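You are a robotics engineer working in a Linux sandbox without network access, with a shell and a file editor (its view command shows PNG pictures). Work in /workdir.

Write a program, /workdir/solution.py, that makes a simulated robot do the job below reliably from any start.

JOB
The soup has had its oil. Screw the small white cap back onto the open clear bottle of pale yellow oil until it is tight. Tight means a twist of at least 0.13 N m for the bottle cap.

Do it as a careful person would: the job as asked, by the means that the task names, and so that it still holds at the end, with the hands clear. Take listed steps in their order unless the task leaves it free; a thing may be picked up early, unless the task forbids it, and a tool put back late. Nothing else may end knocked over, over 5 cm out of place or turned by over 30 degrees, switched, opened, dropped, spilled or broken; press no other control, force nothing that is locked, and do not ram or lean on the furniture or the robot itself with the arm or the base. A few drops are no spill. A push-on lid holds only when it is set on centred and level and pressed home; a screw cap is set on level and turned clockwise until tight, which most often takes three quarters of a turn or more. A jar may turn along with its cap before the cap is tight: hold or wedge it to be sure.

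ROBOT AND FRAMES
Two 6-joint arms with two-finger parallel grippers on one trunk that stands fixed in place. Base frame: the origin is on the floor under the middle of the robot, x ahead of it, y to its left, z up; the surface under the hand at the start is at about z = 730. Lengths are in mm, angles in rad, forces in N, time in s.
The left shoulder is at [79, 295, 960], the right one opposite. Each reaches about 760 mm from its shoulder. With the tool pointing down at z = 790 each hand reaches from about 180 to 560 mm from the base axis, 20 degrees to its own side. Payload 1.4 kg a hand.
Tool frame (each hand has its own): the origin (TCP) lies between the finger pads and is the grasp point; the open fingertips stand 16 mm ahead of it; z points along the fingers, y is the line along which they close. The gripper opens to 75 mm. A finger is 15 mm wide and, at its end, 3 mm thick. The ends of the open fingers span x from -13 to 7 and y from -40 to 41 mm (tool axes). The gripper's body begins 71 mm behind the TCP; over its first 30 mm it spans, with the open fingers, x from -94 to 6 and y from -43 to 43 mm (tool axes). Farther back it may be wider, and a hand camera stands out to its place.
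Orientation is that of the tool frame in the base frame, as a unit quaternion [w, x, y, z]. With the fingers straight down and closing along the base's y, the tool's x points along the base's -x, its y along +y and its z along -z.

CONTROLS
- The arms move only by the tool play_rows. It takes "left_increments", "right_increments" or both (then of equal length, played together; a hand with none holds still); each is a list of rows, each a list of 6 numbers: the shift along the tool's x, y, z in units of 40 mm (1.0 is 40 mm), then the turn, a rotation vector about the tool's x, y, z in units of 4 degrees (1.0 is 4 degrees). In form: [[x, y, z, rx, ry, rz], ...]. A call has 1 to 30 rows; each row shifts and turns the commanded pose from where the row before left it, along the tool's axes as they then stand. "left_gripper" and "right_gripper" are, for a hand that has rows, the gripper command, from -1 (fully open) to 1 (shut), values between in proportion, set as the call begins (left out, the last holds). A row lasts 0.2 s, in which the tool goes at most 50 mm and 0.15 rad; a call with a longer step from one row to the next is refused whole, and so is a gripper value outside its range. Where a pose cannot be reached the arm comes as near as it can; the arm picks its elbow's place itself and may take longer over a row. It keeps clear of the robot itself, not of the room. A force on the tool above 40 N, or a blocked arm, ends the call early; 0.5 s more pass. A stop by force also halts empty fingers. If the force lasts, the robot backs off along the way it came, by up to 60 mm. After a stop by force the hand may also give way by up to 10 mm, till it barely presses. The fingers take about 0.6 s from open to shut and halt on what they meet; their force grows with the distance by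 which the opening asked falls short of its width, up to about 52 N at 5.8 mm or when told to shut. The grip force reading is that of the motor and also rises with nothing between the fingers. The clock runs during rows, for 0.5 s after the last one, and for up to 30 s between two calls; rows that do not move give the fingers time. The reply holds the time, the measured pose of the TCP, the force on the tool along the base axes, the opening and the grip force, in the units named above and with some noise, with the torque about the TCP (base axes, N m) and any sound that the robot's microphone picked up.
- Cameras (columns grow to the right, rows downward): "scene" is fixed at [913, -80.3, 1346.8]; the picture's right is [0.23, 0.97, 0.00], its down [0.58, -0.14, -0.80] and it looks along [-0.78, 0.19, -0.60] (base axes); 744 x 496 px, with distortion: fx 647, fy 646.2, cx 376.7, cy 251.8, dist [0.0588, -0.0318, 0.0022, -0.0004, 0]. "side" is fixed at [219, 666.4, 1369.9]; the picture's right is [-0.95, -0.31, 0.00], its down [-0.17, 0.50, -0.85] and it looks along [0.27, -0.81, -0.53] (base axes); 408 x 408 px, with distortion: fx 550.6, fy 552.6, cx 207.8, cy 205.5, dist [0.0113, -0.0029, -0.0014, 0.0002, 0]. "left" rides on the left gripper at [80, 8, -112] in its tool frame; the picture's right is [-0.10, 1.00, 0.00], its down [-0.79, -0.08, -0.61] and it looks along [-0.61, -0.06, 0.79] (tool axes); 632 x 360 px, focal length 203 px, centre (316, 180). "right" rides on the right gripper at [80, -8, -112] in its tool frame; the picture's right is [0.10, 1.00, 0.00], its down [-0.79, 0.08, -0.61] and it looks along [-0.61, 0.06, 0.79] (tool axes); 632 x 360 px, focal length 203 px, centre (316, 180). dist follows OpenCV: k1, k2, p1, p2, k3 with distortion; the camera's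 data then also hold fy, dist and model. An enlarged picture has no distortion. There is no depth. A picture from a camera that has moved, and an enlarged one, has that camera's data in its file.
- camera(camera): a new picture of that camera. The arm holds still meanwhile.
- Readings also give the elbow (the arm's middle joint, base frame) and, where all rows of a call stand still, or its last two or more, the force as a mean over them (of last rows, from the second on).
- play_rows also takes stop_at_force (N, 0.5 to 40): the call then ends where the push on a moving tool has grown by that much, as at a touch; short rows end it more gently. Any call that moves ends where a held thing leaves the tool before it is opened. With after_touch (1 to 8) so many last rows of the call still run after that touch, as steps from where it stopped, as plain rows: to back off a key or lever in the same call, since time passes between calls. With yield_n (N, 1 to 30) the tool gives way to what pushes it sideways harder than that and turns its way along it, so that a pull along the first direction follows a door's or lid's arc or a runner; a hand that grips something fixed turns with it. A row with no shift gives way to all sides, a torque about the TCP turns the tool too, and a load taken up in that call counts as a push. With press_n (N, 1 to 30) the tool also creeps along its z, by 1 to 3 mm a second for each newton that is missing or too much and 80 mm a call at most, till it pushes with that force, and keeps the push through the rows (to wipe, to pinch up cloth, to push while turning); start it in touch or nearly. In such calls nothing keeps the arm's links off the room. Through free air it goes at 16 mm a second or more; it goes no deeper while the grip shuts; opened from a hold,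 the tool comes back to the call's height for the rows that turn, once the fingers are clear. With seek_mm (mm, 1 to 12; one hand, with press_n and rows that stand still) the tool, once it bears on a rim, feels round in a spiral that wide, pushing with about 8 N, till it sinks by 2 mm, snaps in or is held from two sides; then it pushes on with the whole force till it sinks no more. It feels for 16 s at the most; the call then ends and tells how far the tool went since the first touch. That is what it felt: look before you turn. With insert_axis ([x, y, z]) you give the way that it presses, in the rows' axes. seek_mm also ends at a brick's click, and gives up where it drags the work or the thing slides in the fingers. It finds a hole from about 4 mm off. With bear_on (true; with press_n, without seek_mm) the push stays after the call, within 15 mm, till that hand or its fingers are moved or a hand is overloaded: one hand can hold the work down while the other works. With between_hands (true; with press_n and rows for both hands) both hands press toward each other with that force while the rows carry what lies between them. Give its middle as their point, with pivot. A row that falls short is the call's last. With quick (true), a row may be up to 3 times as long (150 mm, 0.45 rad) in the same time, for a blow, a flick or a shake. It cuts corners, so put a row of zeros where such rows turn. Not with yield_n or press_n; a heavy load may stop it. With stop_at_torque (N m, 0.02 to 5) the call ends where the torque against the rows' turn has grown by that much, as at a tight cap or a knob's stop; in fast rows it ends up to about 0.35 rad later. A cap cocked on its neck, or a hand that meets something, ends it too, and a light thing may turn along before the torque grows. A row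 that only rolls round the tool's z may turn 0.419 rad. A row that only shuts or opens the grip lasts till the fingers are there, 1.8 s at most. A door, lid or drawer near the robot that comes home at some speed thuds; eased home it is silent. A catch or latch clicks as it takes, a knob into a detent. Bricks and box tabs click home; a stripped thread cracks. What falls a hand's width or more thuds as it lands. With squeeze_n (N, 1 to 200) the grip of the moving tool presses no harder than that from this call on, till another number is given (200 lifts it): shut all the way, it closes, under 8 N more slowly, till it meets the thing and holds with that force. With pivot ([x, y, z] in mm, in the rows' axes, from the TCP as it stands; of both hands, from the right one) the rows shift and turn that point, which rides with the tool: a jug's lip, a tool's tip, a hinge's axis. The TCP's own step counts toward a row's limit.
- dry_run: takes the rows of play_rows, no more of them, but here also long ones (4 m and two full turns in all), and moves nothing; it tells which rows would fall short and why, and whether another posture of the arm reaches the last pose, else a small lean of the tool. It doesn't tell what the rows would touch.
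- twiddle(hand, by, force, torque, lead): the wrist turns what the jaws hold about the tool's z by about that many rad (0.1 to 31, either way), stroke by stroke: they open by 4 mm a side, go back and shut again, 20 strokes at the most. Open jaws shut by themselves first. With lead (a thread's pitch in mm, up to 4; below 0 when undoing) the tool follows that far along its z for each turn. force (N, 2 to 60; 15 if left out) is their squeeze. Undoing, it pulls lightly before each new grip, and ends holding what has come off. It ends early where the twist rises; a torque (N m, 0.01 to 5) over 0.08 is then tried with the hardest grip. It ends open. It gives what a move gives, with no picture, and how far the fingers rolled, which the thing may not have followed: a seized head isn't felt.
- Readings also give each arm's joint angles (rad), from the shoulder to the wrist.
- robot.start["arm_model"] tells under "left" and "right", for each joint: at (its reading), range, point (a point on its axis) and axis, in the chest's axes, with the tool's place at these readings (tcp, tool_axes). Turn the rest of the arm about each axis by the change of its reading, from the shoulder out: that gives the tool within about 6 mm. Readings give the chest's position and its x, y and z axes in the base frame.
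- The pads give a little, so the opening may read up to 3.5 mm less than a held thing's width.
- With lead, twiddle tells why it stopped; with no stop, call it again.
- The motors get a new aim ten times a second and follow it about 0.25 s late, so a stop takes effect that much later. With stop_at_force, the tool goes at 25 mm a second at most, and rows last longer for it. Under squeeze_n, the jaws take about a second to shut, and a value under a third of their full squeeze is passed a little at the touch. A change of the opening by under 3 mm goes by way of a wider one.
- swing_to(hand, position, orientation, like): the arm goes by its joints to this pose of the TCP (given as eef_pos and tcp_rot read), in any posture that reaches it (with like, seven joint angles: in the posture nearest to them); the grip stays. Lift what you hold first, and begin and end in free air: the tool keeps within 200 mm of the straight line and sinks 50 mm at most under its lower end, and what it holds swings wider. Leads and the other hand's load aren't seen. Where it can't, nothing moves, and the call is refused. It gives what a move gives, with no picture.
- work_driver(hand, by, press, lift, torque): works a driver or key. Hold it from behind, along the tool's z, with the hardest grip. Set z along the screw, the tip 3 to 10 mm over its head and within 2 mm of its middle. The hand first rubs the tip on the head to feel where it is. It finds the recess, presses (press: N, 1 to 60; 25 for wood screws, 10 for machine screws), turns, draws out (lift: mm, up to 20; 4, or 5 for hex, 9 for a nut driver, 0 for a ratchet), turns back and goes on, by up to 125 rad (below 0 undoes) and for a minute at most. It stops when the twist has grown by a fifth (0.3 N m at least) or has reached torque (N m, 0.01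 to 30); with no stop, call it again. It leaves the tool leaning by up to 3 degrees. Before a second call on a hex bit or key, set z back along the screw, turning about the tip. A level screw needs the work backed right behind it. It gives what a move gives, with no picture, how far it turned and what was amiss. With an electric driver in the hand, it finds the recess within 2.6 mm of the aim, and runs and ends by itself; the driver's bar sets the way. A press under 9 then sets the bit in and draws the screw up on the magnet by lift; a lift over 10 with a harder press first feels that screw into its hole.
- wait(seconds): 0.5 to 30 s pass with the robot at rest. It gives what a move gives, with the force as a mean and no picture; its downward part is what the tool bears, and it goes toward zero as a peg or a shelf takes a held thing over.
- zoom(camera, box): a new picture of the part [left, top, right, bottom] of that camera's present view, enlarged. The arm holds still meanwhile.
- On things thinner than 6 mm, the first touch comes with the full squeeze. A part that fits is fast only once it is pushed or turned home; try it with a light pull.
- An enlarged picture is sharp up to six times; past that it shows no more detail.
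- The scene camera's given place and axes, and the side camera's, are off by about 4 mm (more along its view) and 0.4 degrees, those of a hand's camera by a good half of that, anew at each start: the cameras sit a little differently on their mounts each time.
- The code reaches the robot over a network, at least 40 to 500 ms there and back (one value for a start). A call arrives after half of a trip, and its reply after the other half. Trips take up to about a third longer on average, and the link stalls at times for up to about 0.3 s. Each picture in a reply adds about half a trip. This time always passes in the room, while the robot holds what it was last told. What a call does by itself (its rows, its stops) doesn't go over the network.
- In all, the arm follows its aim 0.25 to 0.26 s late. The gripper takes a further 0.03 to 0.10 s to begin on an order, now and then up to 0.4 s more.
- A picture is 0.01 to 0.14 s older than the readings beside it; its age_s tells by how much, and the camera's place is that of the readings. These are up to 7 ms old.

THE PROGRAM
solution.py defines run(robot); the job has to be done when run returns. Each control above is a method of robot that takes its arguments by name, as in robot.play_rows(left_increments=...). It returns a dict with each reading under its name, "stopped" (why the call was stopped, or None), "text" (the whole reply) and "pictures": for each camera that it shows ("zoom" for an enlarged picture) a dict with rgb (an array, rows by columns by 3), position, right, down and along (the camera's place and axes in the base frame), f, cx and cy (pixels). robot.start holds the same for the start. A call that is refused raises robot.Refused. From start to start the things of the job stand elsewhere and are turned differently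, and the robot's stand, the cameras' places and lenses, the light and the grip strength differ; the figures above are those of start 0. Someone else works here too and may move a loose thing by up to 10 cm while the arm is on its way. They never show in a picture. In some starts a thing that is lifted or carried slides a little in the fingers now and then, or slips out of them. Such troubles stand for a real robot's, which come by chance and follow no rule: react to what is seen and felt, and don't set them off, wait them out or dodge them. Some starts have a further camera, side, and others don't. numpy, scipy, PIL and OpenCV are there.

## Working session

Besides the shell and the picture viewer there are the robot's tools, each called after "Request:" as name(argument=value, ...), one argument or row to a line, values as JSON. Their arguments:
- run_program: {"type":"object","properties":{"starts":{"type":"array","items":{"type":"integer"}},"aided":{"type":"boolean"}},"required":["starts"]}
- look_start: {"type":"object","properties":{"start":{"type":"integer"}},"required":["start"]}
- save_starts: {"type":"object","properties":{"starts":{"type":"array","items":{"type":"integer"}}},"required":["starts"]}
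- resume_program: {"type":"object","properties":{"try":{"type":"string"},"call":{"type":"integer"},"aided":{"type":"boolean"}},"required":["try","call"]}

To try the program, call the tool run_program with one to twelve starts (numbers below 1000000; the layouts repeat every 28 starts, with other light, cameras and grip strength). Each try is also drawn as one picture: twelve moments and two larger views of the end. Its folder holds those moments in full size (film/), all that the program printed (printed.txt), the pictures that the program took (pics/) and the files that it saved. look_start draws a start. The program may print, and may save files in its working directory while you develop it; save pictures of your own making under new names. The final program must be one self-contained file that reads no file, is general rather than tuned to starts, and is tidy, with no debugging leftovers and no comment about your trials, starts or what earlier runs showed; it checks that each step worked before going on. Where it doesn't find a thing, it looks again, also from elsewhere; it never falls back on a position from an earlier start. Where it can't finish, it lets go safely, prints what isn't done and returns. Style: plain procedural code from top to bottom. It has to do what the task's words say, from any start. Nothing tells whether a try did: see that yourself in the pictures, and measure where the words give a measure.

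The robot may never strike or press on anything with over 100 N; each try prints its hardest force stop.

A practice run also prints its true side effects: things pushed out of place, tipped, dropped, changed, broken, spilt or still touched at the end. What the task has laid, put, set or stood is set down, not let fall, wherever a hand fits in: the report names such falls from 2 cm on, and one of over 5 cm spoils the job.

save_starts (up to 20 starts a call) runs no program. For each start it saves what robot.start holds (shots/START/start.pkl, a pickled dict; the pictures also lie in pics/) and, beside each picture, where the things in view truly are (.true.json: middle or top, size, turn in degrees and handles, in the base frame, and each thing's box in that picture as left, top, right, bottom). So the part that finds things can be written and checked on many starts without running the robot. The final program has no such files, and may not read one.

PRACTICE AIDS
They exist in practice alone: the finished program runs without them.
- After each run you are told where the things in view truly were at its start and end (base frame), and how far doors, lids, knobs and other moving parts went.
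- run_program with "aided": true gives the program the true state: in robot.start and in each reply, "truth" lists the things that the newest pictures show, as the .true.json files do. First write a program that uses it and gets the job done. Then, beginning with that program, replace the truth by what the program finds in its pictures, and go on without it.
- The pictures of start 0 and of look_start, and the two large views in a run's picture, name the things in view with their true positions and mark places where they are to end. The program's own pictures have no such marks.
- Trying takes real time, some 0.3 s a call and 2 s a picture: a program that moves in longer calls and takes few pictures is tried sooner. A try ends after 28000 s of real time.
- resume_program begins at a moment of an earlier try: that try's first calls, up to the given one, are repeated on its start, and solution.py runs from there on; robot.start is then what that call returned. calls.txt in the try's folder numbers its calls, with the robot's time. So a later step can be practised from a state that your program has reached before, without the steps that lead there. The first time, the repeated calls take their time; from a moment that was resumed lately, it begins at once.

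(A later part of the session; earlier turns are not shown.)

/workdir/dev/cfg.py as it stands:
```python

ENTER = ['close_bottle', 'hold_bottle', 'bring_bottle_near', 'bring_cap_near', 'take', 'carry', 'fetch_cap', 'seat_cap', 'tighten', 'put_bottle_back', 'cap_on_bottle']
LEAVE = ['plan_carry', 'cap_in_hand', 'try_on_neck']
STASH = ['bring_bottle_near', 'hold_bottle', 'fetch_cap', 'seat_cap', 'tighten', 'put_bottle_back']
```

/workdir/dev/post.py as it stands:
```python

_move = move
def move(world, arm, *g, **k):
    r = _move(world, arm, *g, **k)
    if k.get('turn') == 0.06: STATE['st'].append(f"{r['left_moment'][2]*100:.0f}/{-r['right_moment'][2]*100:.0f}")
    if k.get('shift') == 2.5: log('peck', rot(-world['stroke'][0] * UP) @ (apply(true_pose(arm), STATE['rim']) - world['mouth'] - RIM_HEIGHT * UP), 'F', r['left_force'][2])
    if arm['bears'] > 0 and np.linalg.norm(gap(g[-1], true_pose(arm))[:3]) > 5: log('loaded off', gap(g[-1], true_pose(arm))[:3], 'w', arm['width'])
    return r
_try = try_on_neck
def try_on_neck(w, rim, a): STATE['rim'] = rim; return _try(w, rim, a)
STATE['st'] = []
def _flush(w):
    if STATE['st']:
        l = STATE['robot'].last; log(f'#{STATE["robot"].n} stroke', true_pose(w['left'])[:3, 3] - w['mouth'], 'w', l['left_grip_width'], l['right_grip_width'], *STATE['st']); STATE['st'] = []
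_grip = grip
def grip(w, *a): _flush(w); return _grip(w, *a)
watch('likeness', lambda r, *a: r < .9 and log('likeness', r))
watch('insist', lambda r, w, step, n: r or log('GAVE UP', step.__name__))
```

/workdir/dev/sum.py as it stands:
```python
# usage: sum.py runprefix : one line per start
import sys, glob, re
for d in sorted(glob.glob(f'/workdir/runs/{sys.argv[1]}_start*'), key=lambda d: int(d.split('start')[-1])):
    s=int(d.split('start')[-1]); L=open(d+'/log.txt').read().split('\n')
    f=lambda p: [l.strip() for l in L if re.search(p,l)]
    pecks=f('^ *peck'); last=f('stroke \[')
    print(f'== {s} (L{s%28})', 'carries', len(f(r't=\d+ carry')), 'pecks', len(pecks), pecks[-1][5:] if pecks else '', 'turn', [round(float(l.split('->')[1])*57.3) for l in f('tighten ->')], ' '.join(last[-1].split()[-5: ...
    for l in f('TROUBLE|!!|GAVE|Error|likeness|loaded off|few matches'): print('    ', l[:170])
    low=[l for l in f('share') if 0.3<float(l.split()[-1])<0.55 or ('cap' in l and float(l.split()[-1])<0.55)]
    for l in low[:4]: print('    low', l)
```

Request:
run_program(
  starts=[122,151,180,209,238,267,296,326,355,385,414,443],
)

```text
start 122: the program ran to its end; ended at 382 s after 196 calls; force stops 0; side effects: none; picture: runs/032_start122/film.png
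truly, at the start (base frame, mm): almond oil bottle middle [350.0, -102.0, 802.0], turned 93.0 degrees; bottle cap middle [452.0, -306.0, 867.0], turned 87.0 degrees; marrow piece middle [461.0, -191.0, 825.0], turned 90.0 degrees; tomato piece middle [484.0, -195.0, 821.0], turned 90.0 degrees; marrow piece middle [498.0, -231.0, 824.0], turned 90.0 degrees; green pepper piece middle [489.0, -152.0, 824.0], turned 90.0 degrees; marrow piece middle [500.0, -173.0, 823.0], turned 90.0 degrees; olive oil bottle middle [452.0, -306.0, 804.0], turned 87.0 degrees; marrow piece middle [516.0, -251.0, 825.0], turned 90.0 degrees; green pepper piece middle [520.0, -164.0, 825.0], turned 90.0 degrees; cabbage piece middle [505.0, -124.0, 825.0], turned 90.0 degrees; cabbage piece middle [518.0, -150.0, 825.0], turned 90.0 degrees; onion piece middle [526.0, -228.0, 823.0], turned 90.0 degrees; tomato piece middle [528.0, -193.0, 820.0], turned 90.0 degrees; marrow piece middle [536.0, -160.0, 825.0], turned 90.0 degrees; onion piece middle [528.0, -130.0, 823.0], turned 90.0 degrees
truly, at the end (base frame, mm): almond oil bottle middle [347.0, -97.0, 802.0], turned 93.0 degrees; bottle cap middle [452.0, -306.0, 867.0], turned 87.0 degrees; salt shaker middle [410.0, 370.0, 774.0], turned 100.0 degrees; olive oil bottle middle [452.0, -306.0, 804.0], turned 87.0 degrees; marrow piece middle [461.0, -191.0, 825.0], turned 90.0 degrees; pepper shaker middle [400.0, 450.0, 774.0], turned 70.0 degrees; marrow piece middle [498.0, -231.0, 824.0], turned 90.0 degrees; marrow piece middle [516.0, -251.0, 825.0], turned 90.0 degrees; bottle cap middle [347.0, -97.0, 870.0], turned -118.0 degrees; tomato piece middle [484.0, -195.0, 821.0], turned 90.0 degrees; onion piece middle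 [526.0, -228.0, 823.0], turned 90.0 degrees; marrow piece middle [500.0, -173.0, 823.0], turned 90.0 degrees; marrow piece middle [550.0, -246.0, 822.0], turned 90.0 degrees; green pepper piece middle [489.0, -152.0, 824.0], turned 90.0 degrees; cabbage piece middle [555.0, -228.0, 826.0], turned 90.0 degrees; tomato piece middle [528.0, -193.0, 820.0], turned 90.0 degrees
Trouble: the left hand has no room to take the cap
The cap is on and tight.

start 151: the program ran to its end; ended at 313 s after 170 calls; force stops 0; side effects: none; picture: runs/032_start151/film.png
truly, at the start (base frame, mm): almond oil bottle middle [326.0, -16.0, 802.0], turned 42.0 degrees; green pepper piece middle [439.0, -152.0, 824.0], turned 90.0 degrees; tomato piece middle [434.0, -194.0, 821.0], turned 90.0 degrees; cabbage piece middle [455.0, -124.0, 825.0], turned 90.0 degrees; marrow piece middle [450.0, -173.0, 823.0], turned 90.0 degrees; cabbage piece middle [468.0, -150.0, 825.0], turned 90.0 degrees; bottle cap middle [403.0, -305.0, 867.0], turned 87.0 degrees; onion piece middle [471.0, -105.0, 823.0], turned 90.0 degrees; onion piece middle [478.0, -130.0, 823.0], turned 90.0 degrees; marrow piece middle [448.0, -231.0, 824.0], turned 90.0 degrees; marrow piece middle [486.0, -160.0, 825.0], turned 90.0 degrees; tomato piece middle [478.0, -192.0, 820.0], turned 90.0 degrees; tomato piece middle [501.0, -140.0, 822.0], turned 90.0 degrees; onion piece middle [476.0, -228.0, 823.0], turned 90.0 degrees; marrow piece middle [466.0, -251.0, 825.0], turned 90.0 degrees; pumpkin piece middle [506.0, -112.0, 822.0], turned 90.0 degrees
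truly, at the end (base frame, mm): almond oil bottle middle [327.0, -14.0, 802.0], turned 43.0 degrees; bottle cap middle [403.0, -305.0, 867.0], turned 87.0 degrees; salt shaker middle [360.0, 370.0, 774.0], turned 100.0 degrees; olive oil bottle middle [403.0, -305.0, 804.0], turned 87.0 degrees; marrow piece middle [448.0, -231.0, 824.0], turned 90.0 degrees; marrow piece middle [466.0, -251.0, 825.0], turned 90.0 degrees; tomato piece middle [434.0, -194.0, 821.0], turned 90.0 degrees; pepper shaker middle [350.0, 450.0, 774.0], turned 70.0 degrees; onion piece middle [476.0, -228.0, 823.0], turned 90.0 degrees; marrow piece middle [500.0, -246.0, 822.0], turned 90.0 degrees; marrow piece middle [450.0, -173.0, 823.0], turned 90.0 degrees; tomato piece middle [478.0, -192.0, 820.0], turned 90.0 degrees; green pepper piece middle [439.0, -152.0, 824.0], turned 90.0 degrees; marrow piece middle [538.0, -239.0, 823.0], turned 90.0 degrees; soup bowl middle [515.0, 425.0, 758.0], turned 160.0 degrees; cabbage piece middle [468.0, -150.0, 825.0], turned 90.0 degrees
The cap is on and tight.

start 180: the program ran to its end; ended at 265 s after 144 calls; force stops 0; side effects: none; picture: runs/032_start180/film.png
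truly, at the start (base frame, mm): almond oil bottle middle [367.0, 72.0, 802.0], turned -168.0 degrees; marrow piece middle [461.0, -141.0, 825.0], turned 90.0 degrees; green pepper piece middle [489.0, -102.0, 824.0], turned 90.0 degrees; tomato piece middle [484.0, -144.0, 821.0], turned 90.0 degrees; cabbage piece middle [505.0, -74.0, 825.0], turned 90.0 degrees; marrow piece middle [500.0, -123.0, 823.0], turned 90.0 degrees; bottle cap middle [453.0, -255.0, 867.0], turned 87.0 degrees; cabbage piece middle [518.0, -100.0, 825.0], turned 90.0 degrees; onion piece middle [521.0, -55.0, 823.0], turned 90.0 degrees; green pepper piece middle [520.0, -114.0, 825.0], turned 90.0 degrees; marrow piece middle [498.0, -181.0, 824.0], turned 90.0 degrees; onion piece middle [528.0, -80.0, 823.0], turned 90.0 degrees; marrow piece middle [536.0, -110.0, 825.0], turned 90.0 degrees; tomato piece middle [528.0, -142.0, 820.0], turned 90.0 degrees; onion piece middle [526.0, -178.0, 823.0], turned 90.0 degrees; marrow piece middle [516.0, -201.0, 825.0], turned 90.0 degrees
truly, at the end (base frame, mm): almond oil bottle middle [376.0, 78.0, 802.0], turned 168.0 degrees; bottle cap middle [376.0, 78.0, 870.0], turned -106.0 degrees; salt shaker middle [410.0, 420.0, 774.0], turned 100.0 degrees; cabbage piece middle [505.0, -74.0, 825.0], turned 90.0 degrees; onion piece middle [521.0, -55.0, 823.0], turned 90.0 degrees; green pepper piece middle [489.0, -102.0, 824.0], turned 90.0 degrees; onion piece middle [528.0, -80.0, 823.0], turned 90.0 degrees; cabbage piece middle [518.0, -100.0, 825.0], turned 90.0 degrees; marrow piece middle [558.0, -42.0, 825.0], turned 90.0 degrees; marrow piece middle [461.0, -141.0, 825.0], turned 90.0 degrees; marrow piece middle [500.0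, -123.0, 823.0], turned 90.0 degrees; pumpkin piece middle [556.0, -62.0, 822.0], turned 90.0 degrees; green pepper piece middle [520.0, -114.0, 825.0], turned 90.0 degrees; tomato piece middle [484.0, -144.0, 821.0], turned 90.0 degrees; pepper shaker middle [400.0, 500.0, 774.0], turned 70.0 degrees; marrow piece middle [536.0, -110.0, 825.0], turned 90.0 degrees
The cap is on and tight.

start 209: the program ran to its end; ended at 310 s after 177 calls; force stops 0; side effects: none; picture: runs/032_start209/film.png
truly, at the start (base frame, mm): almond oil bottle middle [451.0, 98.0, 802.0], turned -149.0 degrees; salt shaker middle [410.0, 370.0, 774.0], turned 100.0 degrees; marrow piece middle [461.0, -191.0, 825.0], turned 90.0 degrees; green pepper piece middle [489.0, -152.0, 824.0], turned 90.0 degrees; cabbage piece middle [505.0, -124.0, 825.0], turned 90.0 degrees; tomato piece middle [484.0, -194.0, 821.0], turned 90.0 degrees; onion piece middle [521.0, -105.0, 823.0], turned 90.0 degrees; marrow piece middle [500.0, -173.0, 823.0], turned 90.0 degrees; cabbage piece middle [518.0, -150.0, 825.0], turned 90.0 degrees; onion piece middle [528.0, -130.0, 823.0], turned 90.0 degrees; green pepper piece middle [520.0, -164.0, 825.0], turned 90.0 degrees; pepper shaker middle [400.0, 450.0, 774.0], turned 70.0 degrees; bottle cap middle [453.0, -305.0, 867.0], turned 87.0 degrees; marrow piece middle [498.0, -231.0, 824.0], turned 90.0 degrees; marrow piece middle [536.0, -160.0, 825.0], turned 90.0 degrees; marrow piece middle [558.0, -92.0, 825.0], turned 90.0 degrees
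truly, at the end (base frame, mm): almond oil bottle middle [451.0, 95.0, 802.0], turned -145.0 degrees; bottle cap middle [453.0, -305.0, 867.0], turned 87.0 degrees; salt shaker middle [410.0, 370.0, 774.0], turned 100.0 degrees; olive oil bottle middle [453.0, -305.0, 804.0], turned 87.0 degrees; bottle cap middle [451.0, 95.0, 870.0], turned -95.0 degrees; pepper shaker middle [400.0, 450.0, 774.0], turned 70.0 degrees; marrow piece middle [461.0, -191.0, 825.0], turned 90.0 degrees; marrow piece middle [498.0, -231.0, 824.0], turned 90.0 degrees; marrow piece middle [516.0, -251.0, 825.0], turned 90.0 degrees; tomato piece middle [484.0, -194.0, 821.0], turned 90.0 degrees; onion piece middle [526.0, -228.0, 823.0], turned 90.0 degrees; marrow piece middle [500.0, -173.0, 823.0], turned 90.0 degrees; marrow piece middle [550.0, -246.0, 822.0], turned 90.0 degrees; green pepper piece middle [489.0, -152.0, 824.0], turned 90.0 degrees; cabbage piece middle [555.0, -228.0, 826.0], turned 90.0 degrees; tomato piece middle [528.0, -192.0, 820.0], turned 90.0 degrees
The cap is on and tight.

start 238: the program ran to its end; ended at 319 s after 183 calls; force stops 0; side effects: none; picture: runs/032_start238/film.png
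truly, at the start (base frame, mm): almond oil bottle middle [394.0, 61.0, 802.0], turned -158.0 degrees; marrow piece middle [461.0, -141.0, 825.0], turned 90.0 degrees; green pepper piece middle [489.0, -102.0, 824.0], turned 90.0 degrees; cabbage piece middle [505.0, -74.0, 825.0], turned 90.0 degrees; tomato piece middle [484.0, -145.0, 821.0], turned 90.0 degrees; marrow piece middle [500.0, -123.0, 823.0], turned 90.0 degrees; onion piece middle [521.0, -55.0, 823.0], turned 90.0 degrees; cabbage piece middle [518.0, -100.0, 825.0], turned 90.0 degrees; green pepper piece middle [520.0, -114.0, 825.0], turned 90.0 degrees; onion piece middle [528.0, -80.0, 823.0], turned 90.0 degrees; bottle cap middle [452.0, -256.0, 867.0], turned 87.0 degrees; marrow piece middle [498.0, -181.0, 824.0], turned 90.0 degrees; marrow piece middle [536.0, -110.0, 825.0], turned 90.0 degrees; tomato piece middle [528.0, -143.0, 820.0], turned 90.0 degrees; marrow piece middle [558.0, -42.0, 825.0], turned 90.0 degrees; tomato piece middle [551.0, -90.0, 822.0], turned 90.0 degrees
truly, at the end (base frame, mm): almond oil bottle middle [393.0, 63.0, 802.0], turned -152.0 degrees; bottle cap middle [452.0, -256.0, 867.0], turned 87.0 degrees; salt shaker middle [410.0, 420.0, 774.0], turned 100.0 degrees; olive oil bottle middle [452.0, -256.0, 804.0], turned 87.0 degrees; bottle cap middle [393.0, 63.0, 870.0], turned -86.0 degrees; pepper shaker middle [400.0, 500.0, 774.0], turned 70.0 degrees; marrow piece middle [498.0, -181.0, 824.0], turned 90.0 degrees; marrow piece middle [516.0, -201.0, 825.0], turned 90.0 degrees; marrow piece middle [461.0, -141.0, 825.0], turned 90.0 degrees; tomato piece middle [484.0, -145.0, 821.0], turned 90.0 degrees; onion piece middle [526.0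, -178.0, 823.0], turned 90.0 degrees; marrow piece middle [550.0, -196.0, 822.0], turned 90.0 degrees; marrow piece middle [500.0, -123.0, 823.0], turned 90.0 degrees; cabbage piece middle [555.0, -178.0, 826.0], turned 90.0 degrees; steel ladle middle [504.0, -449.0, 742.0], turned -126.0 degrees; tomato piece middle [528.0, -143.0, 820.0], turned 90.0 degrees
The cap is on and tight.

start 267: the program ran to its end; ended at 311 s after 178 calls; force stops 0; side effects: none; picture: runs/032_start267/film.png
truly, at the start (base frame, mm): almond oil bottle middle [550.0, 93.0, 802.0], turned -41.0 degrees; green pepper piece middle [539.0, -102.0, 824.0], turned 90.0 degrees; tomato piece middle [534.0, -145.0, 821.0], turned 90.0 degrees; cabbage piece middle [555.0, -74.0, 825.0], turned 90.0 degrees; bottle cap middle [502.0, -256.0, 867.0], turned 87.0 degrees; marrow piece middle [550.0, -123.0, 823.0], turned 90.0 degrees; cabbage piece middle [568.0, -100.0, 825.0], turned 90.0 degrees; onion piece middle [571.0, -55.0, 823.0], turned 90.0 degrees; marrow piece middle [548.0, -181.0, 824.0], turned 90.0 degrees; onion piece middle [578.0, -80.0, 823.0], turned 90.0 degrees; marrow piece middle [586.0, -110.0, 825.0], turned 90.0 degrees; tomato piece middle [578.0, -143.0, 820.0], turned 90.0 degrees; olive oil bottle middle [502.0, -256.0, 804.0], turned 87.0 degrees; onion piece middle [576.0, -178.0, 823.0], turned 90.0 degrees; marrow piece middle [566.0, -201.0, 825.0], turned 90.0 degrees; tomato piece middle [601.0, -90.0, 822.0], turned 90.0 degrees
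truly, at the end (base frame, mm): almond oil bottle middle [550.0, 94.0, 802.0], turned -41.0 degrees; bottle cap middle [502.0, -256.0, 867.0], turned 87.0 degrees; salt shaker middle [460.0, 420.0, 774.0], turned 100.0 degrees; olive oil bottle middle [502.0, -256.0, 804.0], turned 87.0 degrees; pepper shaker middle [450.0, 500.0, 774.0], turned 70.0 degrees; bottle cap middle [550.0, 94.0, 870.0], turned -62.0 degrees; marrow piece middle [548.0, -181.0, 824.0], turned 90.0 degrees; marrow piece middle [566.0, -201.0, 825.0], turned 90.0 degrees; tomato piece middle [534.0, -145.0, 821.0], turned 90.0 degrees; onion piece middle [576.0, -178.0, 823.0], turned 90.0 degrees; marrow piece middle [600.0, -196.0, 822.0], turned 90.0 degrees; marrow piece middle [550.0, -123.0, 823.0], turned 90.0 degrees; green pepper piece middle [539.0, -102.0, 824.0], turned 90.0 degrees; tomato piece middle [578.0, -143.0, 820.0], turned 90.0 degrees; steel ladle middle [554.0, -449.0, 742.0], turned -126.0 degrees; soup bowl middle [615.0, 475.0, 758.0], turned 160.0 degrees
The cap is on and tight.

start 296: the program ran to its end; ended at 282 s after 139 calls; force stops 0; side effects: none; picture: runs/032_start296/film.png
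truly, at the start (base frame, mm): almond oil bottle middle [355.0, -12.0, 802.0], turned -74.0 degrees; marrow piece middle [461.0, -141.0, 825.0], turned 90.0 degrees; bottle cap middle [452.0, -256.0, 867.0], turned 87.0 degrees; tomato piece middle [484.0, -145.0, 821.0], turned 90.0 degrees; green pepper piece middle [489.0, -102.0, 824.0], turned 90.0 degrees; marrow piece middle [500.0, -123.0, 823.0], turned 90.0 degrees; marrow piece middle [498.0, -181.0, 824.0], turned 90.0 degrees; cabbage piece middle [505.0, -74.0, 825.0], turned 90.0 degrees; cabbage piece middle [518.0, -100.0, 825.0], turned 90.0 degrees; green pepper piece middle [520.0, -114.0, 825.0], turned 90.0 degrees; marrow piece middle [516.0, -201.0, 825.0], turned 90.0 degrees; olive oil bottle middle [452.0, -256.0, 804.0], turned 87.0 degrees; tomato piece middle [528.0, -143.0, 820.0], turned 90.0 degrees; onion piece middle [526.0, -178.0, 823.0], turned 90.0 degrees; onion piece middle [528.0, -80.0, 823.0], turned 90.0 degrees; onion piece middle [521.0, -55.0, 823.0], turned 90.0 degrees
truly, at the end (base frame, mm): almond oil bottle middle [357.0, -4.0, 802.0], turned -102.0 degrees; bottle cap middle [357.0, -4.0, 870.0], turned -76.0 degrees; green pepper piece middle [489.0, -102.0, 824.0], turned 90.0 degrees; marrow piece middle [461.0, -141.0, 825.0], turned 90.0 degrees; cabbage piece middle [505.0, -74.0, 825.0], turned 90.0 degrees; salt shaker middle [410.0, 420.0, 774.0], turned 100.0 degrees; onion piece middle [521.0, -55.0, 823.0], turned 90.0 degrees; marrow piece middle [500.0, -123.0, 823.0], turned 90.0 degrees; cabbage piece middle [518.0, -100.0, 825.0], turned 90.0 degrees; tomato piece middle [484.0, -145.0, 821.0], turned 90.0 degrees; onion piece middle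 [528.0, -80.0, 823.0], turned 90.0 degrees; green pepper piece middle [520.0, -114.0, 825.0], turned 90.0 degrees; green pepper piece middle [477.0, -172.0, 825.0], turned 90.0 degrees; marrow piece middle [536.0, -110.0, 825.0], turned 90.0 degrees; marrow piece middle [558.0, -42.0, 825.0], turned 90.0 degrees; pumpkin piece middle [556.0, -62.0, 822.0], turned 90.0 degrees
The cap is on and tight.

start 326: the program ran to its end; ended at 255 s after 134 calls; force stops 0; side effects: none; picture: runs/032_start326/film.png
truly, at the start (base frame, mm): almond oil bottle middle [389.0, -31.0, 802.0], turned 10.0 degrees; marrow piece middle [461.0, -141.0, 825.0], turned 90.0 degrees; bottle cap middle [453.0, -255.0, 867.0], turned 87.0 degrees; green pepper piece middle [489.0, -102.0, 824.0], turned 90.0 degrees; tomato piece middle [484.0, -144.0, 821.0], turned 90.0 degrees; marrow piece middle [500.0, -123.0, 823.0], turned 90.0 degrees; cabbage piece middle [505.0, -74.0, 825.0], turned 90.0 degrees; marrow piece middle [498.0, -181.0, 824.0], turned 90.0 degrees; cabbage piece middle [518.0, -100.0, 825.0], turned 90.0 degrees; green pepper piece middle [520.0, -114.0, 825.0], turned 90.0 degrees; onion piece middle [521.0, -55.0, 823.0], turned 90.0 degrees; onion piece middle [528.0, -80.0, 823.0], turned 90.0 degrees; olive oil bottle middle [453.0, -255.0, 804.0], turned 87.0 degrees; tomato piece middle [528.0, -142.0, 820.0], turned 90.0 degrees; marrow piece middle [516.0, -201.0, 825.0], turned 90.0 degrees; marrow piece middle [536.0, -110.0, 825.0], turned 90.0 degrees
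truly, at the end (base frame, mm): almond oil bottle middle [387.0, -30.0, 802.0], turned 10.0 degrees; bottle cap middle [387.0, -30.0, 870.0], turned -90.0 degrees; green pepper piece middle [489.0, -102.0, 824.0], turned 90.0 degrees; cabbage piece middle [505.0, -74.0, 825.0], turned 90.0 degrees; marrow piece middle [461.0, -141.0, 825.0], turned 90.0 degrees; onion piece middle [521.0, -55.0, 823.0], turned 90.0 degrees; marrow piece middle [500.0, -123.0, 823.0], turned 90.0 degrees; cabbage piece middle [518.0, -100.0, 825.0], turned 90.0 degrees; tomato piece middle [484.0, -144.0, 821.0], turned 90.0 degrees; onion piece middle [528.0, -80.0, 823.0], turned 90.0 degrees; green pepper piece middle [520.0, -114.0, 825.0], turned 90.0 degrees; green pepper piece middle [477.0, -172.0, 825.0], turned 90.0 degrees; marrow piece middle [536.0, -110.0, 825.0], turned 90.0 degrees; salt shaker middle [410.0, 420.0, 774.0], turned 100.0 degrees; marrow piece middle [558.0, -42.0, 825.0], turned 90.0 degrees; pumpkin piece middle [556.0, -62.0, 822.0], turned 90.0 degrees
The cap is on and tight.

start 355: the program ran to its end; ended at 384 s after 215 calls; force stops 0; side effects: none; picture: runs/032_start355/film.png
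truly, at the start (base frame, mm): almond oil bottle middle [412.0, 24.0, 805.0], turned 81.0 degrees; marrow piece middle [411.0, -141.0, 825.0], turned 90.0 degrees; green pepper piece middle [439.0, -102.0, 824.0], turned 90.0 degrees; tomato piece middle [434.0, -144.0, 821.0], turned 90.0 degrees; bottle cap middle [403.0, -255.0, 867.0], turned 87.0 degrees; marrow piece middle [450.0, -123.0, 823.0], turned 90.0 degrees; cabbage piece middle [455.0, -74.0, 825.0], turned 90.0 degrees; cabbage piece middle [468.0, -100.0, 825.0], turned 90.0 degrees; marrow piece middle [448.0, -181.0, 824.0], turned 90.0 degrees; green pepper piece middle [470.0, -114.0, 825.0], turned 90.0 degrees; onion piece middle [471.0, -55.0, 823.0], turned 90.0 degrees; onion piece middle [478.0, -80.0, 823.0], turned 90.0 degrees; marrow piece middle [486.0, -110.0, 825.0], turned 90.0 degrees; tomato piece middle [478.0, -142.0, 820.0], turned 90.0 degrees; onion piece middle [476.0, -178.0, 823.0], turned 90.0 degrees; marrow piece middle [466.0, -201.0, 825.0], turned 90.0 degrees
truly, at the end (base frame, mm): almond oil bottle middle [411.0, 22.0, 805.0], turned 80.0 degrees; bottle cap middle [403.0, -255.0, 867.0], turned 87.0 degrees; olive oil bottle middle [403.0, -255.0, 804.0], turned 87.0 degrees; salt shaker middle [360.0, 420.0, 774.0], turned 100.0 degrees; marrow piece middle [466.0, -201.0, 825.0], turned 90.0 degrees; marrow piece middle [448.0, -181.0, 824.0], turned 90.0 degrees; marrow piece middle [411.0, -141.0, 825.0], turned 90.0 degrees; onion piece middle [476.0, -178.0, 823.0], turned 90.0 degrees; tomato piece middle [434.0, -144.0, 821.0], turned 90.0 degrees; marrow piece middle [500.0, -196.0, 822.0], turned 90.0 degrees; pepper shaker middle [350.0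, 500.0, 774.0], turned 70.0 degrees; cabbage piece middle [505.0, -178.0, 826.0], turned 90.0 degrees; steel ladle middle [455.0, -448.0, 742.0], turned -126.0 degrees; cabbage piece middle [506.0, -171.0, 826.0], turned 90.0 degrees; bottle cap middle [411.0, 22.0, 873.0], turned 12.0 degrees; marrow piece middle [450.0, -123.0, 823.0], turned 90.0 degrees
The cap is on and tight.

start 385: the program ran to its end; ended at 353 s after 186 calls; force stops 0; side effects: none; picture: runs/032_start385/film.png
truly, at the start (base frame, mm): almond oil bottle middle [494.0, -78.0, 805.0], turned 9.0 degrees; marrow piece middle [411.0, -241.0, 825.0], turned 90.0 degrees; green pepper piece middle [439.0, -202.0, 824.0], turned 90.0 degrees; cabbage piece middle [455.0, -174.0, 825.0], turned 90.0 degrees; onion piece middle [471.0, -155.0, 823.0], turned 90.0 degrees; tomato piece middle [434.0, -245.0, 821.0], turned 90.0 degrees; marrow piece middle [450.0, -223.0, 823.0], turned 90.0 degrees; cabbage piece middle [468.0, -200.0, 825.0], turned 90.0 degrees; onion piece middle [478.0, -180.0, 823.0], turned 90.0 degrees; green pepper piece middle [470.0, -214.0, 825.0], turned 90.0 degrees; bottle cap middle [402.0, -356.0, 867.0], turned 87.0 degrees; marrow piece middle [486.0, -210.0, 825.0], turned 90.0 degrees; marrow piece middle [448.0, -281.0, 824.0], turned 90.0 degrees; marrow piece middle [508.0, -142.0, 825.0], turned 90.0 degrees; pumpkin piece middle [506.0, -162.0, 822.0], turned 90.0 degrees; tomato piece middle [478.0, -243.0, 820.0], turned 90.0 degrees
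truly, at the end (base frame, mm): almond oil bottle middle [503.0, -83.0, 805.0], turned 11.0 degrees; bottle cap middle [402.0, -356.0, 867.0], turned 87.0 degrees; marrow piece middle [411.0, -241.0, 825.0], turned 90.0 degrees; salt shaker middle [360.0, 320.0, 774.0], turned 100.0 degrees; marrow piece middle [448.0, -281.0, 824.0], turned 90.0 degrees; olive oil bottle middle [403.0, -356.0, 804.0], turned 87.0 degrees; marrow piece middle [466.0, -301.0, 825.0], turned 90.0 degrees; tomato piece middle [434.0, -245.0, 821.0], turned 90.0 degrees; onion piece middle [476.0, -278.0, 823.0], turned 90.0 degrees; pepper shaker middle [350.0, 400.0, 774.0], turned 70.0 degrees; marrow piece middle [450.0, -223.0, 823.0], turned 90.0 degrees; green pepper piece middle [439.0, -202.0, 824.0], turned 90.0 degrees; marrow piece middle [500.0, -296.0, 822.0], turned 90.0 degrees; tomato piece middle [478.0, -243.0, 820.0], turned 90.0 degrees; green pepper piece middle [470.0, -214.0, 825.0], turned 90.0 degrees; cabbage piece middle [468.0, -200.0, 825.0], turned 90.0 degrees
The cap is on and tight.

start 414: the program ran to its end; ended at 295 s after 163 calls; force stops 0; side effects: none; picture: runs/032_start414/film.png
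truly, at the start (base frame, mm): almond oil bottle middle [318.0, -73.0, 802.0], turned -105.0 degrees; marrow piece middle [411.0, -191.0, 825.0], turned 90.0 degrees; bottle cap middle [403.0, -305.0, 867.0], turned 87.0 degrees; tomato piece middle [434.0, -194.0, 821.0], turned 90.0 degrees; green pepper piece middle [439.0, -152.0, 824.0], turned 90.0 degrees; marrow piece middle [450.0, -173.0, 823.0], turned 90.0 degrees; cabbage piece middle [455.0, -124.0, 825.0], turned 90.0 degrees; marrow piece middle [448.0, -231.0, 824.0], turned 90.0 degrees; cabbage piece middle [468.0, -150.0, 825.0], turned 90.0 degrees; onion piece middle [478.0, -130.0, 823.0], turned 90.0 degrees; onion piece middle [471.0, -105.0, 823.0], turned 90.0 degrees; tomato piece middle [478.0, -192.0, 820.0], turned 90.0 degrees; marrow piece middle [466.0, -251.0, 825.0], turned 90.0 degrees; marrow piece middle [486.0, -160.0, 825.0], turned 90.0 degrees; onion piece middle [476.0, -228.0, 823.0], turned 90.0 degrees; olive oil bottle middle [403.0, -305.0, 804.0], turned 87.0 degrees
truly, at the end (base frame, mm): almond oil bottle middle [316.0, -70.0, 802.0], turned -111.0 degrees; bottle cap middle [403.0, -305.0, 867.0], turned 87.0 degrees; salt shaker middle [360.0, 370.0, 774.0], turned 100.0 degrees; olive oil bottle middle [403.0, -305.0, 804.0], turned 87.0 degrees; marrow piece middle [466.0, -251.0, 825.0], turned 90.0 degrees; marrow piece middle [448.0, -231.0, 824.0], turned 90.0 degrees; marrow piece middle [411.0, -191.0, 825.0], turned 90.0 degrees; tomato piece middle [434.0, -194.0, 821.0], turned 90.0 degrees; onion piece middle [476.0, -228.0, 823.0], turned 90.0 degrees; pepper shaker middle [350.0, 450.0, 774.0], turned 70.0 degrees; marrow piece middle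 [500.0, -246.0, 822.0], turned 90.0 degrees; cabbage piece middle [505.0, -228.0, 826.0], turned 90.0 degrees; marrow piece middle [450.0, -173.0, 823.0], turned 90.0 degrees; tomato piece middle [478.0, -192.0, 820.0], turned 90.0 degrees; green pepper piece middle [439.0, -152.0, 824.0], turned 90.0 degrees; marrow piece middle [538.0, -239.0, 823.0], turned 90.0 degrees
The cap is on and tight.

start 443: the program ran to its end; ended at 340 s after 184 calls; force stops 0; side effects: none; picture: runs/032_start443/film.png
truly, at the start (base frame, mm): almond oil bottle middle [478.0, 30.0, 802.0], turned 7.0 degrees; marrow piece middle [411.0, -191.0, 825.0], turned 90.0 degrees; green pepper piece middle [439.0, -152.0, 824.0], turned 90.0 degrees; cabbage piece middle [455.0, -124.0, 825.0], turned 90.0 degrees; onion piece middle [454.0, -136.0, 825.0], turned 90.0 degrees; tomato piece middle [434.0, -195.0, 821.0], turned 90.0 degrees; marrow piece middle [450.0, -173.0, 823.0], turned 90.0 degrees; green pepper piece middle [427.0, -222.0, 825.0], turned 90.0 degrees; cabbage piece middle [468.0, -150.0, 825.0], turned 90.0 degrees; green pepper piece middle [470.0, -164.0, 825.0], turned 90.0 degrees; onion piece middle [471.0, -105.0, 823.0], turned 90.0 degrees; onion piece middle [478.0, -130.0, 823.0], turned 90.0 degrees; bottle cap middle [402.0, -306.0, 867.0], turned 87.0 degrees; marrow piece middle [448.0, -231.0, 824.0], turned 90.0 degrees; marrow piece middle [486.0, -160.0, 825.0], turned 90.0 degrees; tomato piece middle [478.0, -193.0, 820.0], turned 90.0 degrees
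truly, at the end (base frame, mm): almond oil bottle middle [473.0, 32.0, 802.0], turned 4.0 degrees; bottle cap middle [402.0, -306.0, 867.0], turned 87.0 degrees; olive oil bottle middle [402.0, -306.0, 804.0], turned 87.0 degrees; green pepper piece middle [427.0, -222.0, 825.0], turned 90.0 degrees; salt shaker middle [360.0, 370.0, 774.0], turned 100.0 degrees; marrow piece middle [448.0, -231.0, 824.0], turned 90.0 degrees; marrow piece middle [466.0, -251.0, 825.0], turned 90.0 degrees; marrow piece middle [411.0, -191.0, 825.0], turned 90.0 degrees; tomato piece middle [434.0, -195.0, 821.0], turned 90.0 degrees; onion piece middle [476.0, -228.0, 823.0], turned 90.0 degrees; marrow piece middle [500.0, -246.0, 822.0], turned 90.0 degrees; pepper shaker middle [350.0, 450.0, 774.0], turned 70.0 degrees; cabbage piece middle [505.0, -228.0, 826.0], turned 90.0 degrees; marrow piece middle [450.0, -173.0, 823.0], turned 90.0 degrees; cabbage piece middle [506.0, -221.0, 826.0], turned 90.0 degrees; tomato piece middle [478.0, -193.0, 820.0], turned 90.0 degrees
The cap is on and tight.
```

```bash
cd /workdir/dev; python3 sum.py 032 2>/dev/null
```

```text
== 122 (L10) carries 3 pecks 3 [  1.2  -0.7 -11.8] F 6.5 turn [278] 23/7 29/14 32/23 30/19 44/29 end 196 381.9 real 1611
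     loaded off [-1.   1.2 -5.2] w 21.4
     #35 TROUBLE in bring_cap_near the left hand has no room to take the cap
== 151 (L11) carries 2 pecks 9 [ -0.9   0.4 -12.4] F 5.4 turn [278] 23/13 22/13 31/13 28/12 42/30 end 170 313.2 real 1434
== 180 (L12) carries 1 pecks 2 [ -0.7   0.4 -12.1] F 7.3 turn [300] -10/-9 3/-2 28/11 34/17 48/26 end 144 264.9 real 1162
     few matches right 0
== 209 (L13) carries 3 pecks 2 [ -1.    0.4 -11.5] F 7.2 turn [278] 27/15 26/11 31/16 21/16 43/34 end 177 310.1 real 1330
     loaded off [ 1.3  1.9 14.9] w 19.8
== 238 (L14) carries 3 pecks 4 [ -1.4  -0.3 -11. ] F 7.9 turn [275] 22/10 26/16 27/14 35/13 39/32 end 183 318.5 real 1300
== 267 (L15) carries 3 pecks 2 [ -1.   -0.5 -11.2] F 4.9 turn [281] 28/18 30/16 28/15 32/19 43/29 end 178 310.9 real 1387
     loaded off [-2.2  0.8 -6.8] w 20.8
     loaded off [-2.1  0.7 -6.8] w 24.8
== 296 (L16) carries 1 pecks 2 [ -1.7  -0.1 -10.6] F 6.3 turn [285] 21/11 25/18 26/14 28/20 41/25 end 139 282.2 real 1232
    low #65 cap [353.9  -6.2 927.4] -> [ 1.  -0.2 -0.2] share 0.46
== 326 (L18) carries 1 pecks 2 [ -0.9   0.  -12.2] F 5.8 turn [278] 4.2] w 24.7 42.9 37/22 end 134 255.0 real 1145
== 355 (L19) carries 2 pecks 15 [  0.1  -0.3 -11.3] F 7.7 turn [278] 21/14 31/14 25/20 33/23 43/33 end 215 384.1 real 2138
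     loaded off [-0.6 -0.5 15.3] w 19.9
== 385 (L21) carries 3 pecks 3 [  1.4  -0.2 -13. ] F 5.3 turn [278] 26/14 25/15 30/19 30/17 42/32 end 186 352.7 real 1663
     loaded off [-1.4  1.4 -6.2] w 21.0
     loaded off [-1.9  2.2 -4.8] w 21.0
     loaded off [ 0.2  2.9 -4.9] w 24.8
== 414 (L22) carries 2 pecks 2 [  0.1   0.4 -11.2] F 9.0 turn [278] 26/14 27/17 28/17 30/20 39/21 end 163 294.9 real 1355
== 443 (L23) carries 3 pecks 2 [ -1.4   0.2 -10.7] F 7.1 turn [278] 26/13 28/15 27/15 29/12 49/36 end 184 340.1 real 1471
     few matches side 36
```

```bash
cd /workdir/dev; ls; cat mk.sh dev.sh; wc -l p*.py; cat p0*.py p1*.py p2*.py
```

```text
cache.py
capset.py
cfg.py
common.py
dbg.py
dev.sh
e1.py
e10.py
e11.py
e12.py
e13.py
e14.py
e15.py
e2.py
e3.py
e4.py
e5.py
e6.py
e7.py
e8.py
e9.py
kin.py
last.sh
lib.py
mk.sh
old_p8.txt
oldlib.py
p0_head.py
p1_cam.py
p2_arm.py
p3_survey.py
p4_move.py
p5_see.py
p6_find.py
p7_plan.py
p8_job.py
post.py
reg.py
sum.py
sv.py
t1.py
t10.py
t11.py
t12.py
t13.py
t14.py
t15.py
t16.py
t2.py
t3.py
t4.py
t5.py
t6.py
t7.py
t8.py
t9.py
trace.py
#!/bin/sh
cd /workdir/dev; cat p[0-8]*.py > lib.py; [ -n "$1" ] && cat lib.py "$@" > ../solution.py; true
#!/bin/sh
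cd /workdir/dev; ./mk.sh cfg.py trace.py post.py "$@"
   61 p0_head.py
   46 p1_cam.py
   99 p2_arm.py
  202 p3_survey.py
  147 p4_move.py
  122 p5_see.py
  121 p6_find.py
  102 p7_plan.py
  426 p8_job.py
   18 post.py
 1344 total
"""Screw the small white cap onto the open oil bottle.

Lengths are in mm and angles in rad.  A pose is a 4x4 matrix in the base frame.
"""
import cv2
import numpy as np
from scipy import ndimage
from scipy.spatial.transform import Rotation

TABLE = 730.0
UP = np.array([0.0, 0.0, 1.0])
DEG = np.pi / 180


class Trouble(Exception):
    """A step did not work; the text says what is not done."""


# ---------------------------------------------------------------- geometry

def rot(vector):
    return Rotation.from_rotvec(vector).as_matrix()


def rotvec(matrix):
    return Rotation.from_matrix(matrix).as_rotvec()


def frame(place, axes=np.eye(3)):
    pose = np.eye(4)
    pose[:3, :3], pose[:3, 3] = axes, place
    return pose


def apply(pose, points):
    return np.asarray(points, float) @ pose[:3, :3].T + pose[:3, 3]


def nudged(pose, step):
    """The pose shifted by step[:3] and turned about its own origin by step[3:], in base axes."""
    return frame(pose[:3, 3] + step[:3], rot(step[3:]) @ pose[:3, :3])


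def gap(pose, goal):
    """The step that nudges pose onto goal."""
    return np.r_[goal[:3, 3] - pose[:3, 3], rotvec(goal[:3, :3] @ pose[:3, :3].T)]


def tool_axes(heading, tilt):
    """Fingers down, then raised by tilt toward heading; they close along a level line."""
    return rot(UP * heading) @ rot([0, -tilt, 0]) @ np.diag([-1.0, 1.0, -1.0])


def level(heading):
    return np.array([np.cos(heading), np.sin(heading), 0.0])


def wrap(angle, period=2 * np.pi):
    return (angle + period / 2) % period - period / 2


# ---------------------------------------------------------------- cameras

def given_pose(picture):
    axes = np.c_[picture["right"], picture["down"], picture["along"]]
    return frame(picture["position"], Rotation.from_matrix(axes).as_matrix())


def project(view, points):
    """Pixel coordinates of base-frame points; far outside the picture for those behind it."""
    d = (np.asarray(points) - view["pose"][:3, 3]) @ view["pose"][:3, :3]
    depth = np.maximum(d[..., 2], 1e-3)
    x, y = d[..., 0] / depth, d[..., 1] / depth
    if view.get("dist") is not None:
        k1, k2, p1, p2, k3 = view["dist"]
        r2 = np.minimum(x * x + y * y, 1.0)
        scale = 1 + r2 * (k1 + r2 * (k2 + r2 * k3))
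        x, y = (x * scale + 2 * p1 * x * y + p2 * (r2 + 2 * x * x),
                y * scale + 2 * p2 * x * y + p1 * (r2 + 2 * y * y))
    pixels = np.stack([view["f"] * x + view["cx"], view.get("fy", view["f"]) * y + view["cy"]], -1) - 0.5
    pixels[d[..., 2] < 1] = -1e4
    return np.clip(pixels, -1e4, 1e4).astype(np.float32)


def sample(view, image, points):
    """The image's values at a 2-D array of base-frame points, and which of them are in view."""
    pixels = project(view, points)
    rows, columns = image.shape[:2]
    seen = (pixels.min(-1) > 0) & (pixels[..., 0] < columns - 1) & (pixels[..., 1] < rows - 1)
    return cv2.remap(image, pixels, None, cv2.INTER_LINEAR, borderMode=cv2.BORDER_REPLICATE), seen


def on_table(pose, rays):
    """Where rays, given in a camera's axes, meet the table."""
    rays = rays @ pose[:3, :3].T
    return pose[:3, 3] + rays * (TABLE - pose[2, 3]) / rays[:, 2:]


def blur(image, sigma):
    return cv2.GaussianBlur(image, (0, 0), sigma)


def grid(xs, ys, z):
    x, y = np.meshgrid(xs, ys, indexing="ij")
    return np.stack([x, y, np.full_like(x, z)], -1).astype(np.float32)


# ---------------------------------------------------------------- arms

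JOINTS = [0, 1, 3, 4, 5, 6]
# Expected size of an arm's reading errors: six joint offsets, the tool's shift and turn on
# the wrist, and the shift of the whole arm.
ERROR_SIZE = np.r_[[0.5 * DEG] * 3, [1.5 * DEG] * 3, [8.0] * 3, [2.5 * DEG] * 3, [4.0] * 3]


def make_arm(start, hand):
    model, chest = start["arm_model"][hand], np.array(start["chest position"])
    axes = np.array(model["axis"])[JOINTS]
    arm = {"hand": hand, "at": np.array(model["at"])[JOINTS], "range": np.array(model["range"])[JOINTS],
           "points": np.array(model["point"])[JOINTS] + chest,
           "axes": axes / np.linalg.norm(axes, axis=1, keepdims=True),
           "tool": frame(np.array(model["tcp"]) + chest,
                         Rotation.from_matrix(np.array(model["tool_axes"]).T).as_matrix()),
           "error": np.zeros(len(ERROR_SIZE)), "rest": np.zeros(6), "bears": 0.0}
    note_reading(arm, start)
    arm["aim"] = arm["read"]
    arm["camera"] = np.linalg.inv(arm["read"]) @ given_pose(start["pictures"][hand])
    return arm


def note_reading(arm, reply):
    hand = arm["hand"]
    axes = Rotation.from_quat(np.roll(reply[hand + "_tcp_rot"], -1)).as_matrix()
    arm["read"] = frame(reply[hand + "_eef_pos"], axes)
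    arm["q"] = inverse(arm, arm["read"], np.array(reply[hand + "_joint angles"])[JOINTS])[0]
    arm["width"] = reply[hand + "_grip_width"]


def linkage(arm, q):
    """The tool's pose at these joint angles, and a point and the direction of each joint's axis."""
    chain, points, axes = np.eye(4), [], []
    for point, axis, turn in zip(arm["points"], arm["axes"], rot(arm["axes"] * (q - arm["at"])[:, None])):
        points.append(apply(chain, point))
        axes.append(chain[:3, :3] @ axis)
        chain = chain @ frame(point - turn @ point, turn)
    return chain @ arm["tool"], np.array(points), np.array(axes)


def forward(arm, q):
    return linkage(arm, q)[0]


def inverse(arm, goal, q):
    """Joint angles near q for a pose as the motors read it, and how far they fall short."""
    weight = np.r_[1, 1, 1, 200, 200, 200]
    for _ in range(40):
        pose, points, axes = linkage(arm, q)
        miss = gap(pose, goal) * weight
        jacobian = np.c_[np.cross(axes, pose[:3, 3] - points), axes].T * weight[:, None]
        if np.linalg.norm(miss) < 0.02:
            break
        step = np.linalg.solve(jacobian.T @ jacobian + 50 * np.eye(6), jacobian.T @ miss)
        q = np.clip(q + step / max(1, np.abs(step).max() / 0.4), *arm["range"].T)
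    return q, np.linalg.norm(miss)


def modelled(arm, q, read, error):
    """The tool's true pose, by the error model, where the motors read q and read."""
    pose = nudged(read, gap(forward(arm, q), forward(arm, q + error[:6])))
    return frame(error[12:]) @ pose @ frame(error[6:9], rot(error[9:12]))


def true_pose(arm):
    """The model's pose, plus what the hand's last picture showed beyond the model."""
    return nudged(modelled(arm, arm["q"], arm["read"], arm["error"]), arm["rest"])


def joints_for(arm, goal, q):
    """The joint readings near q at which the tool is truly at goal, and how far they fall short."""
    error = arm["error"]
    bare = frame(-error[12:]) @ nudged(goal, -arm["rest"]) @ np.linalg.inv(frame(error[6:9], rot(error[9:12])))
    q, short = inverse(arm, bare, q + error[:6])
    return q - error[:6], short


def hand_parts(arm, opening):
    """Points that fill each convex part of the hand, in the tool frame."""
    near, side = opening / 2, arm["camera"][1, 3]
    wide = max(45, near + 28)
    # Each part runs from one cross-section (x from, x to, y from, y to, z) to another.
    sections = [[(-94, 7, -wide, wide, -56), (-94, 7, -wide, wide, -90)],
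                [(-75, -13, -31, 31, -90), (-75, -13, -31, 31, -136)],
                [(-120, -13, -33, 33, -136), (-120, -13, -33, 33, -200)],
                [(-85, 10, -40, 40, -200), (-85, 35, -40, 40, -310)],
                [(-13, 76, side - 12, side + 12, -120), (-13, 76, side - 12, side + 12, -136)],
                [(70, 100, side - 15, side + 15, -113), (70, 100, side - 15, side + 15, -137)]]
    for sign in (-1, 1):
        finger = [(front, 7, sign * near, sign * (near + thick), z)
                  for front, thick, z in ((-5, 3, 16), (-40, 16, -22), (-94, 28, -56))]
        sections += [finger[:2], finger[1:]]
    a, b, c = np.mgrid[0:1:9j, 0:1:9j, 0:1:7j].reshape(3, -1, 1)
    first, last = np.array(sections, float).transpose(1, 2, 0)[:, :, None]
    x0, x1, y0, y1, z = first + c * (last - first)
    return np.stack([x0 + a * (x1 - x0), y0 + b * (y1 - y0), z], -1).transpose(1, 0, 2)
```

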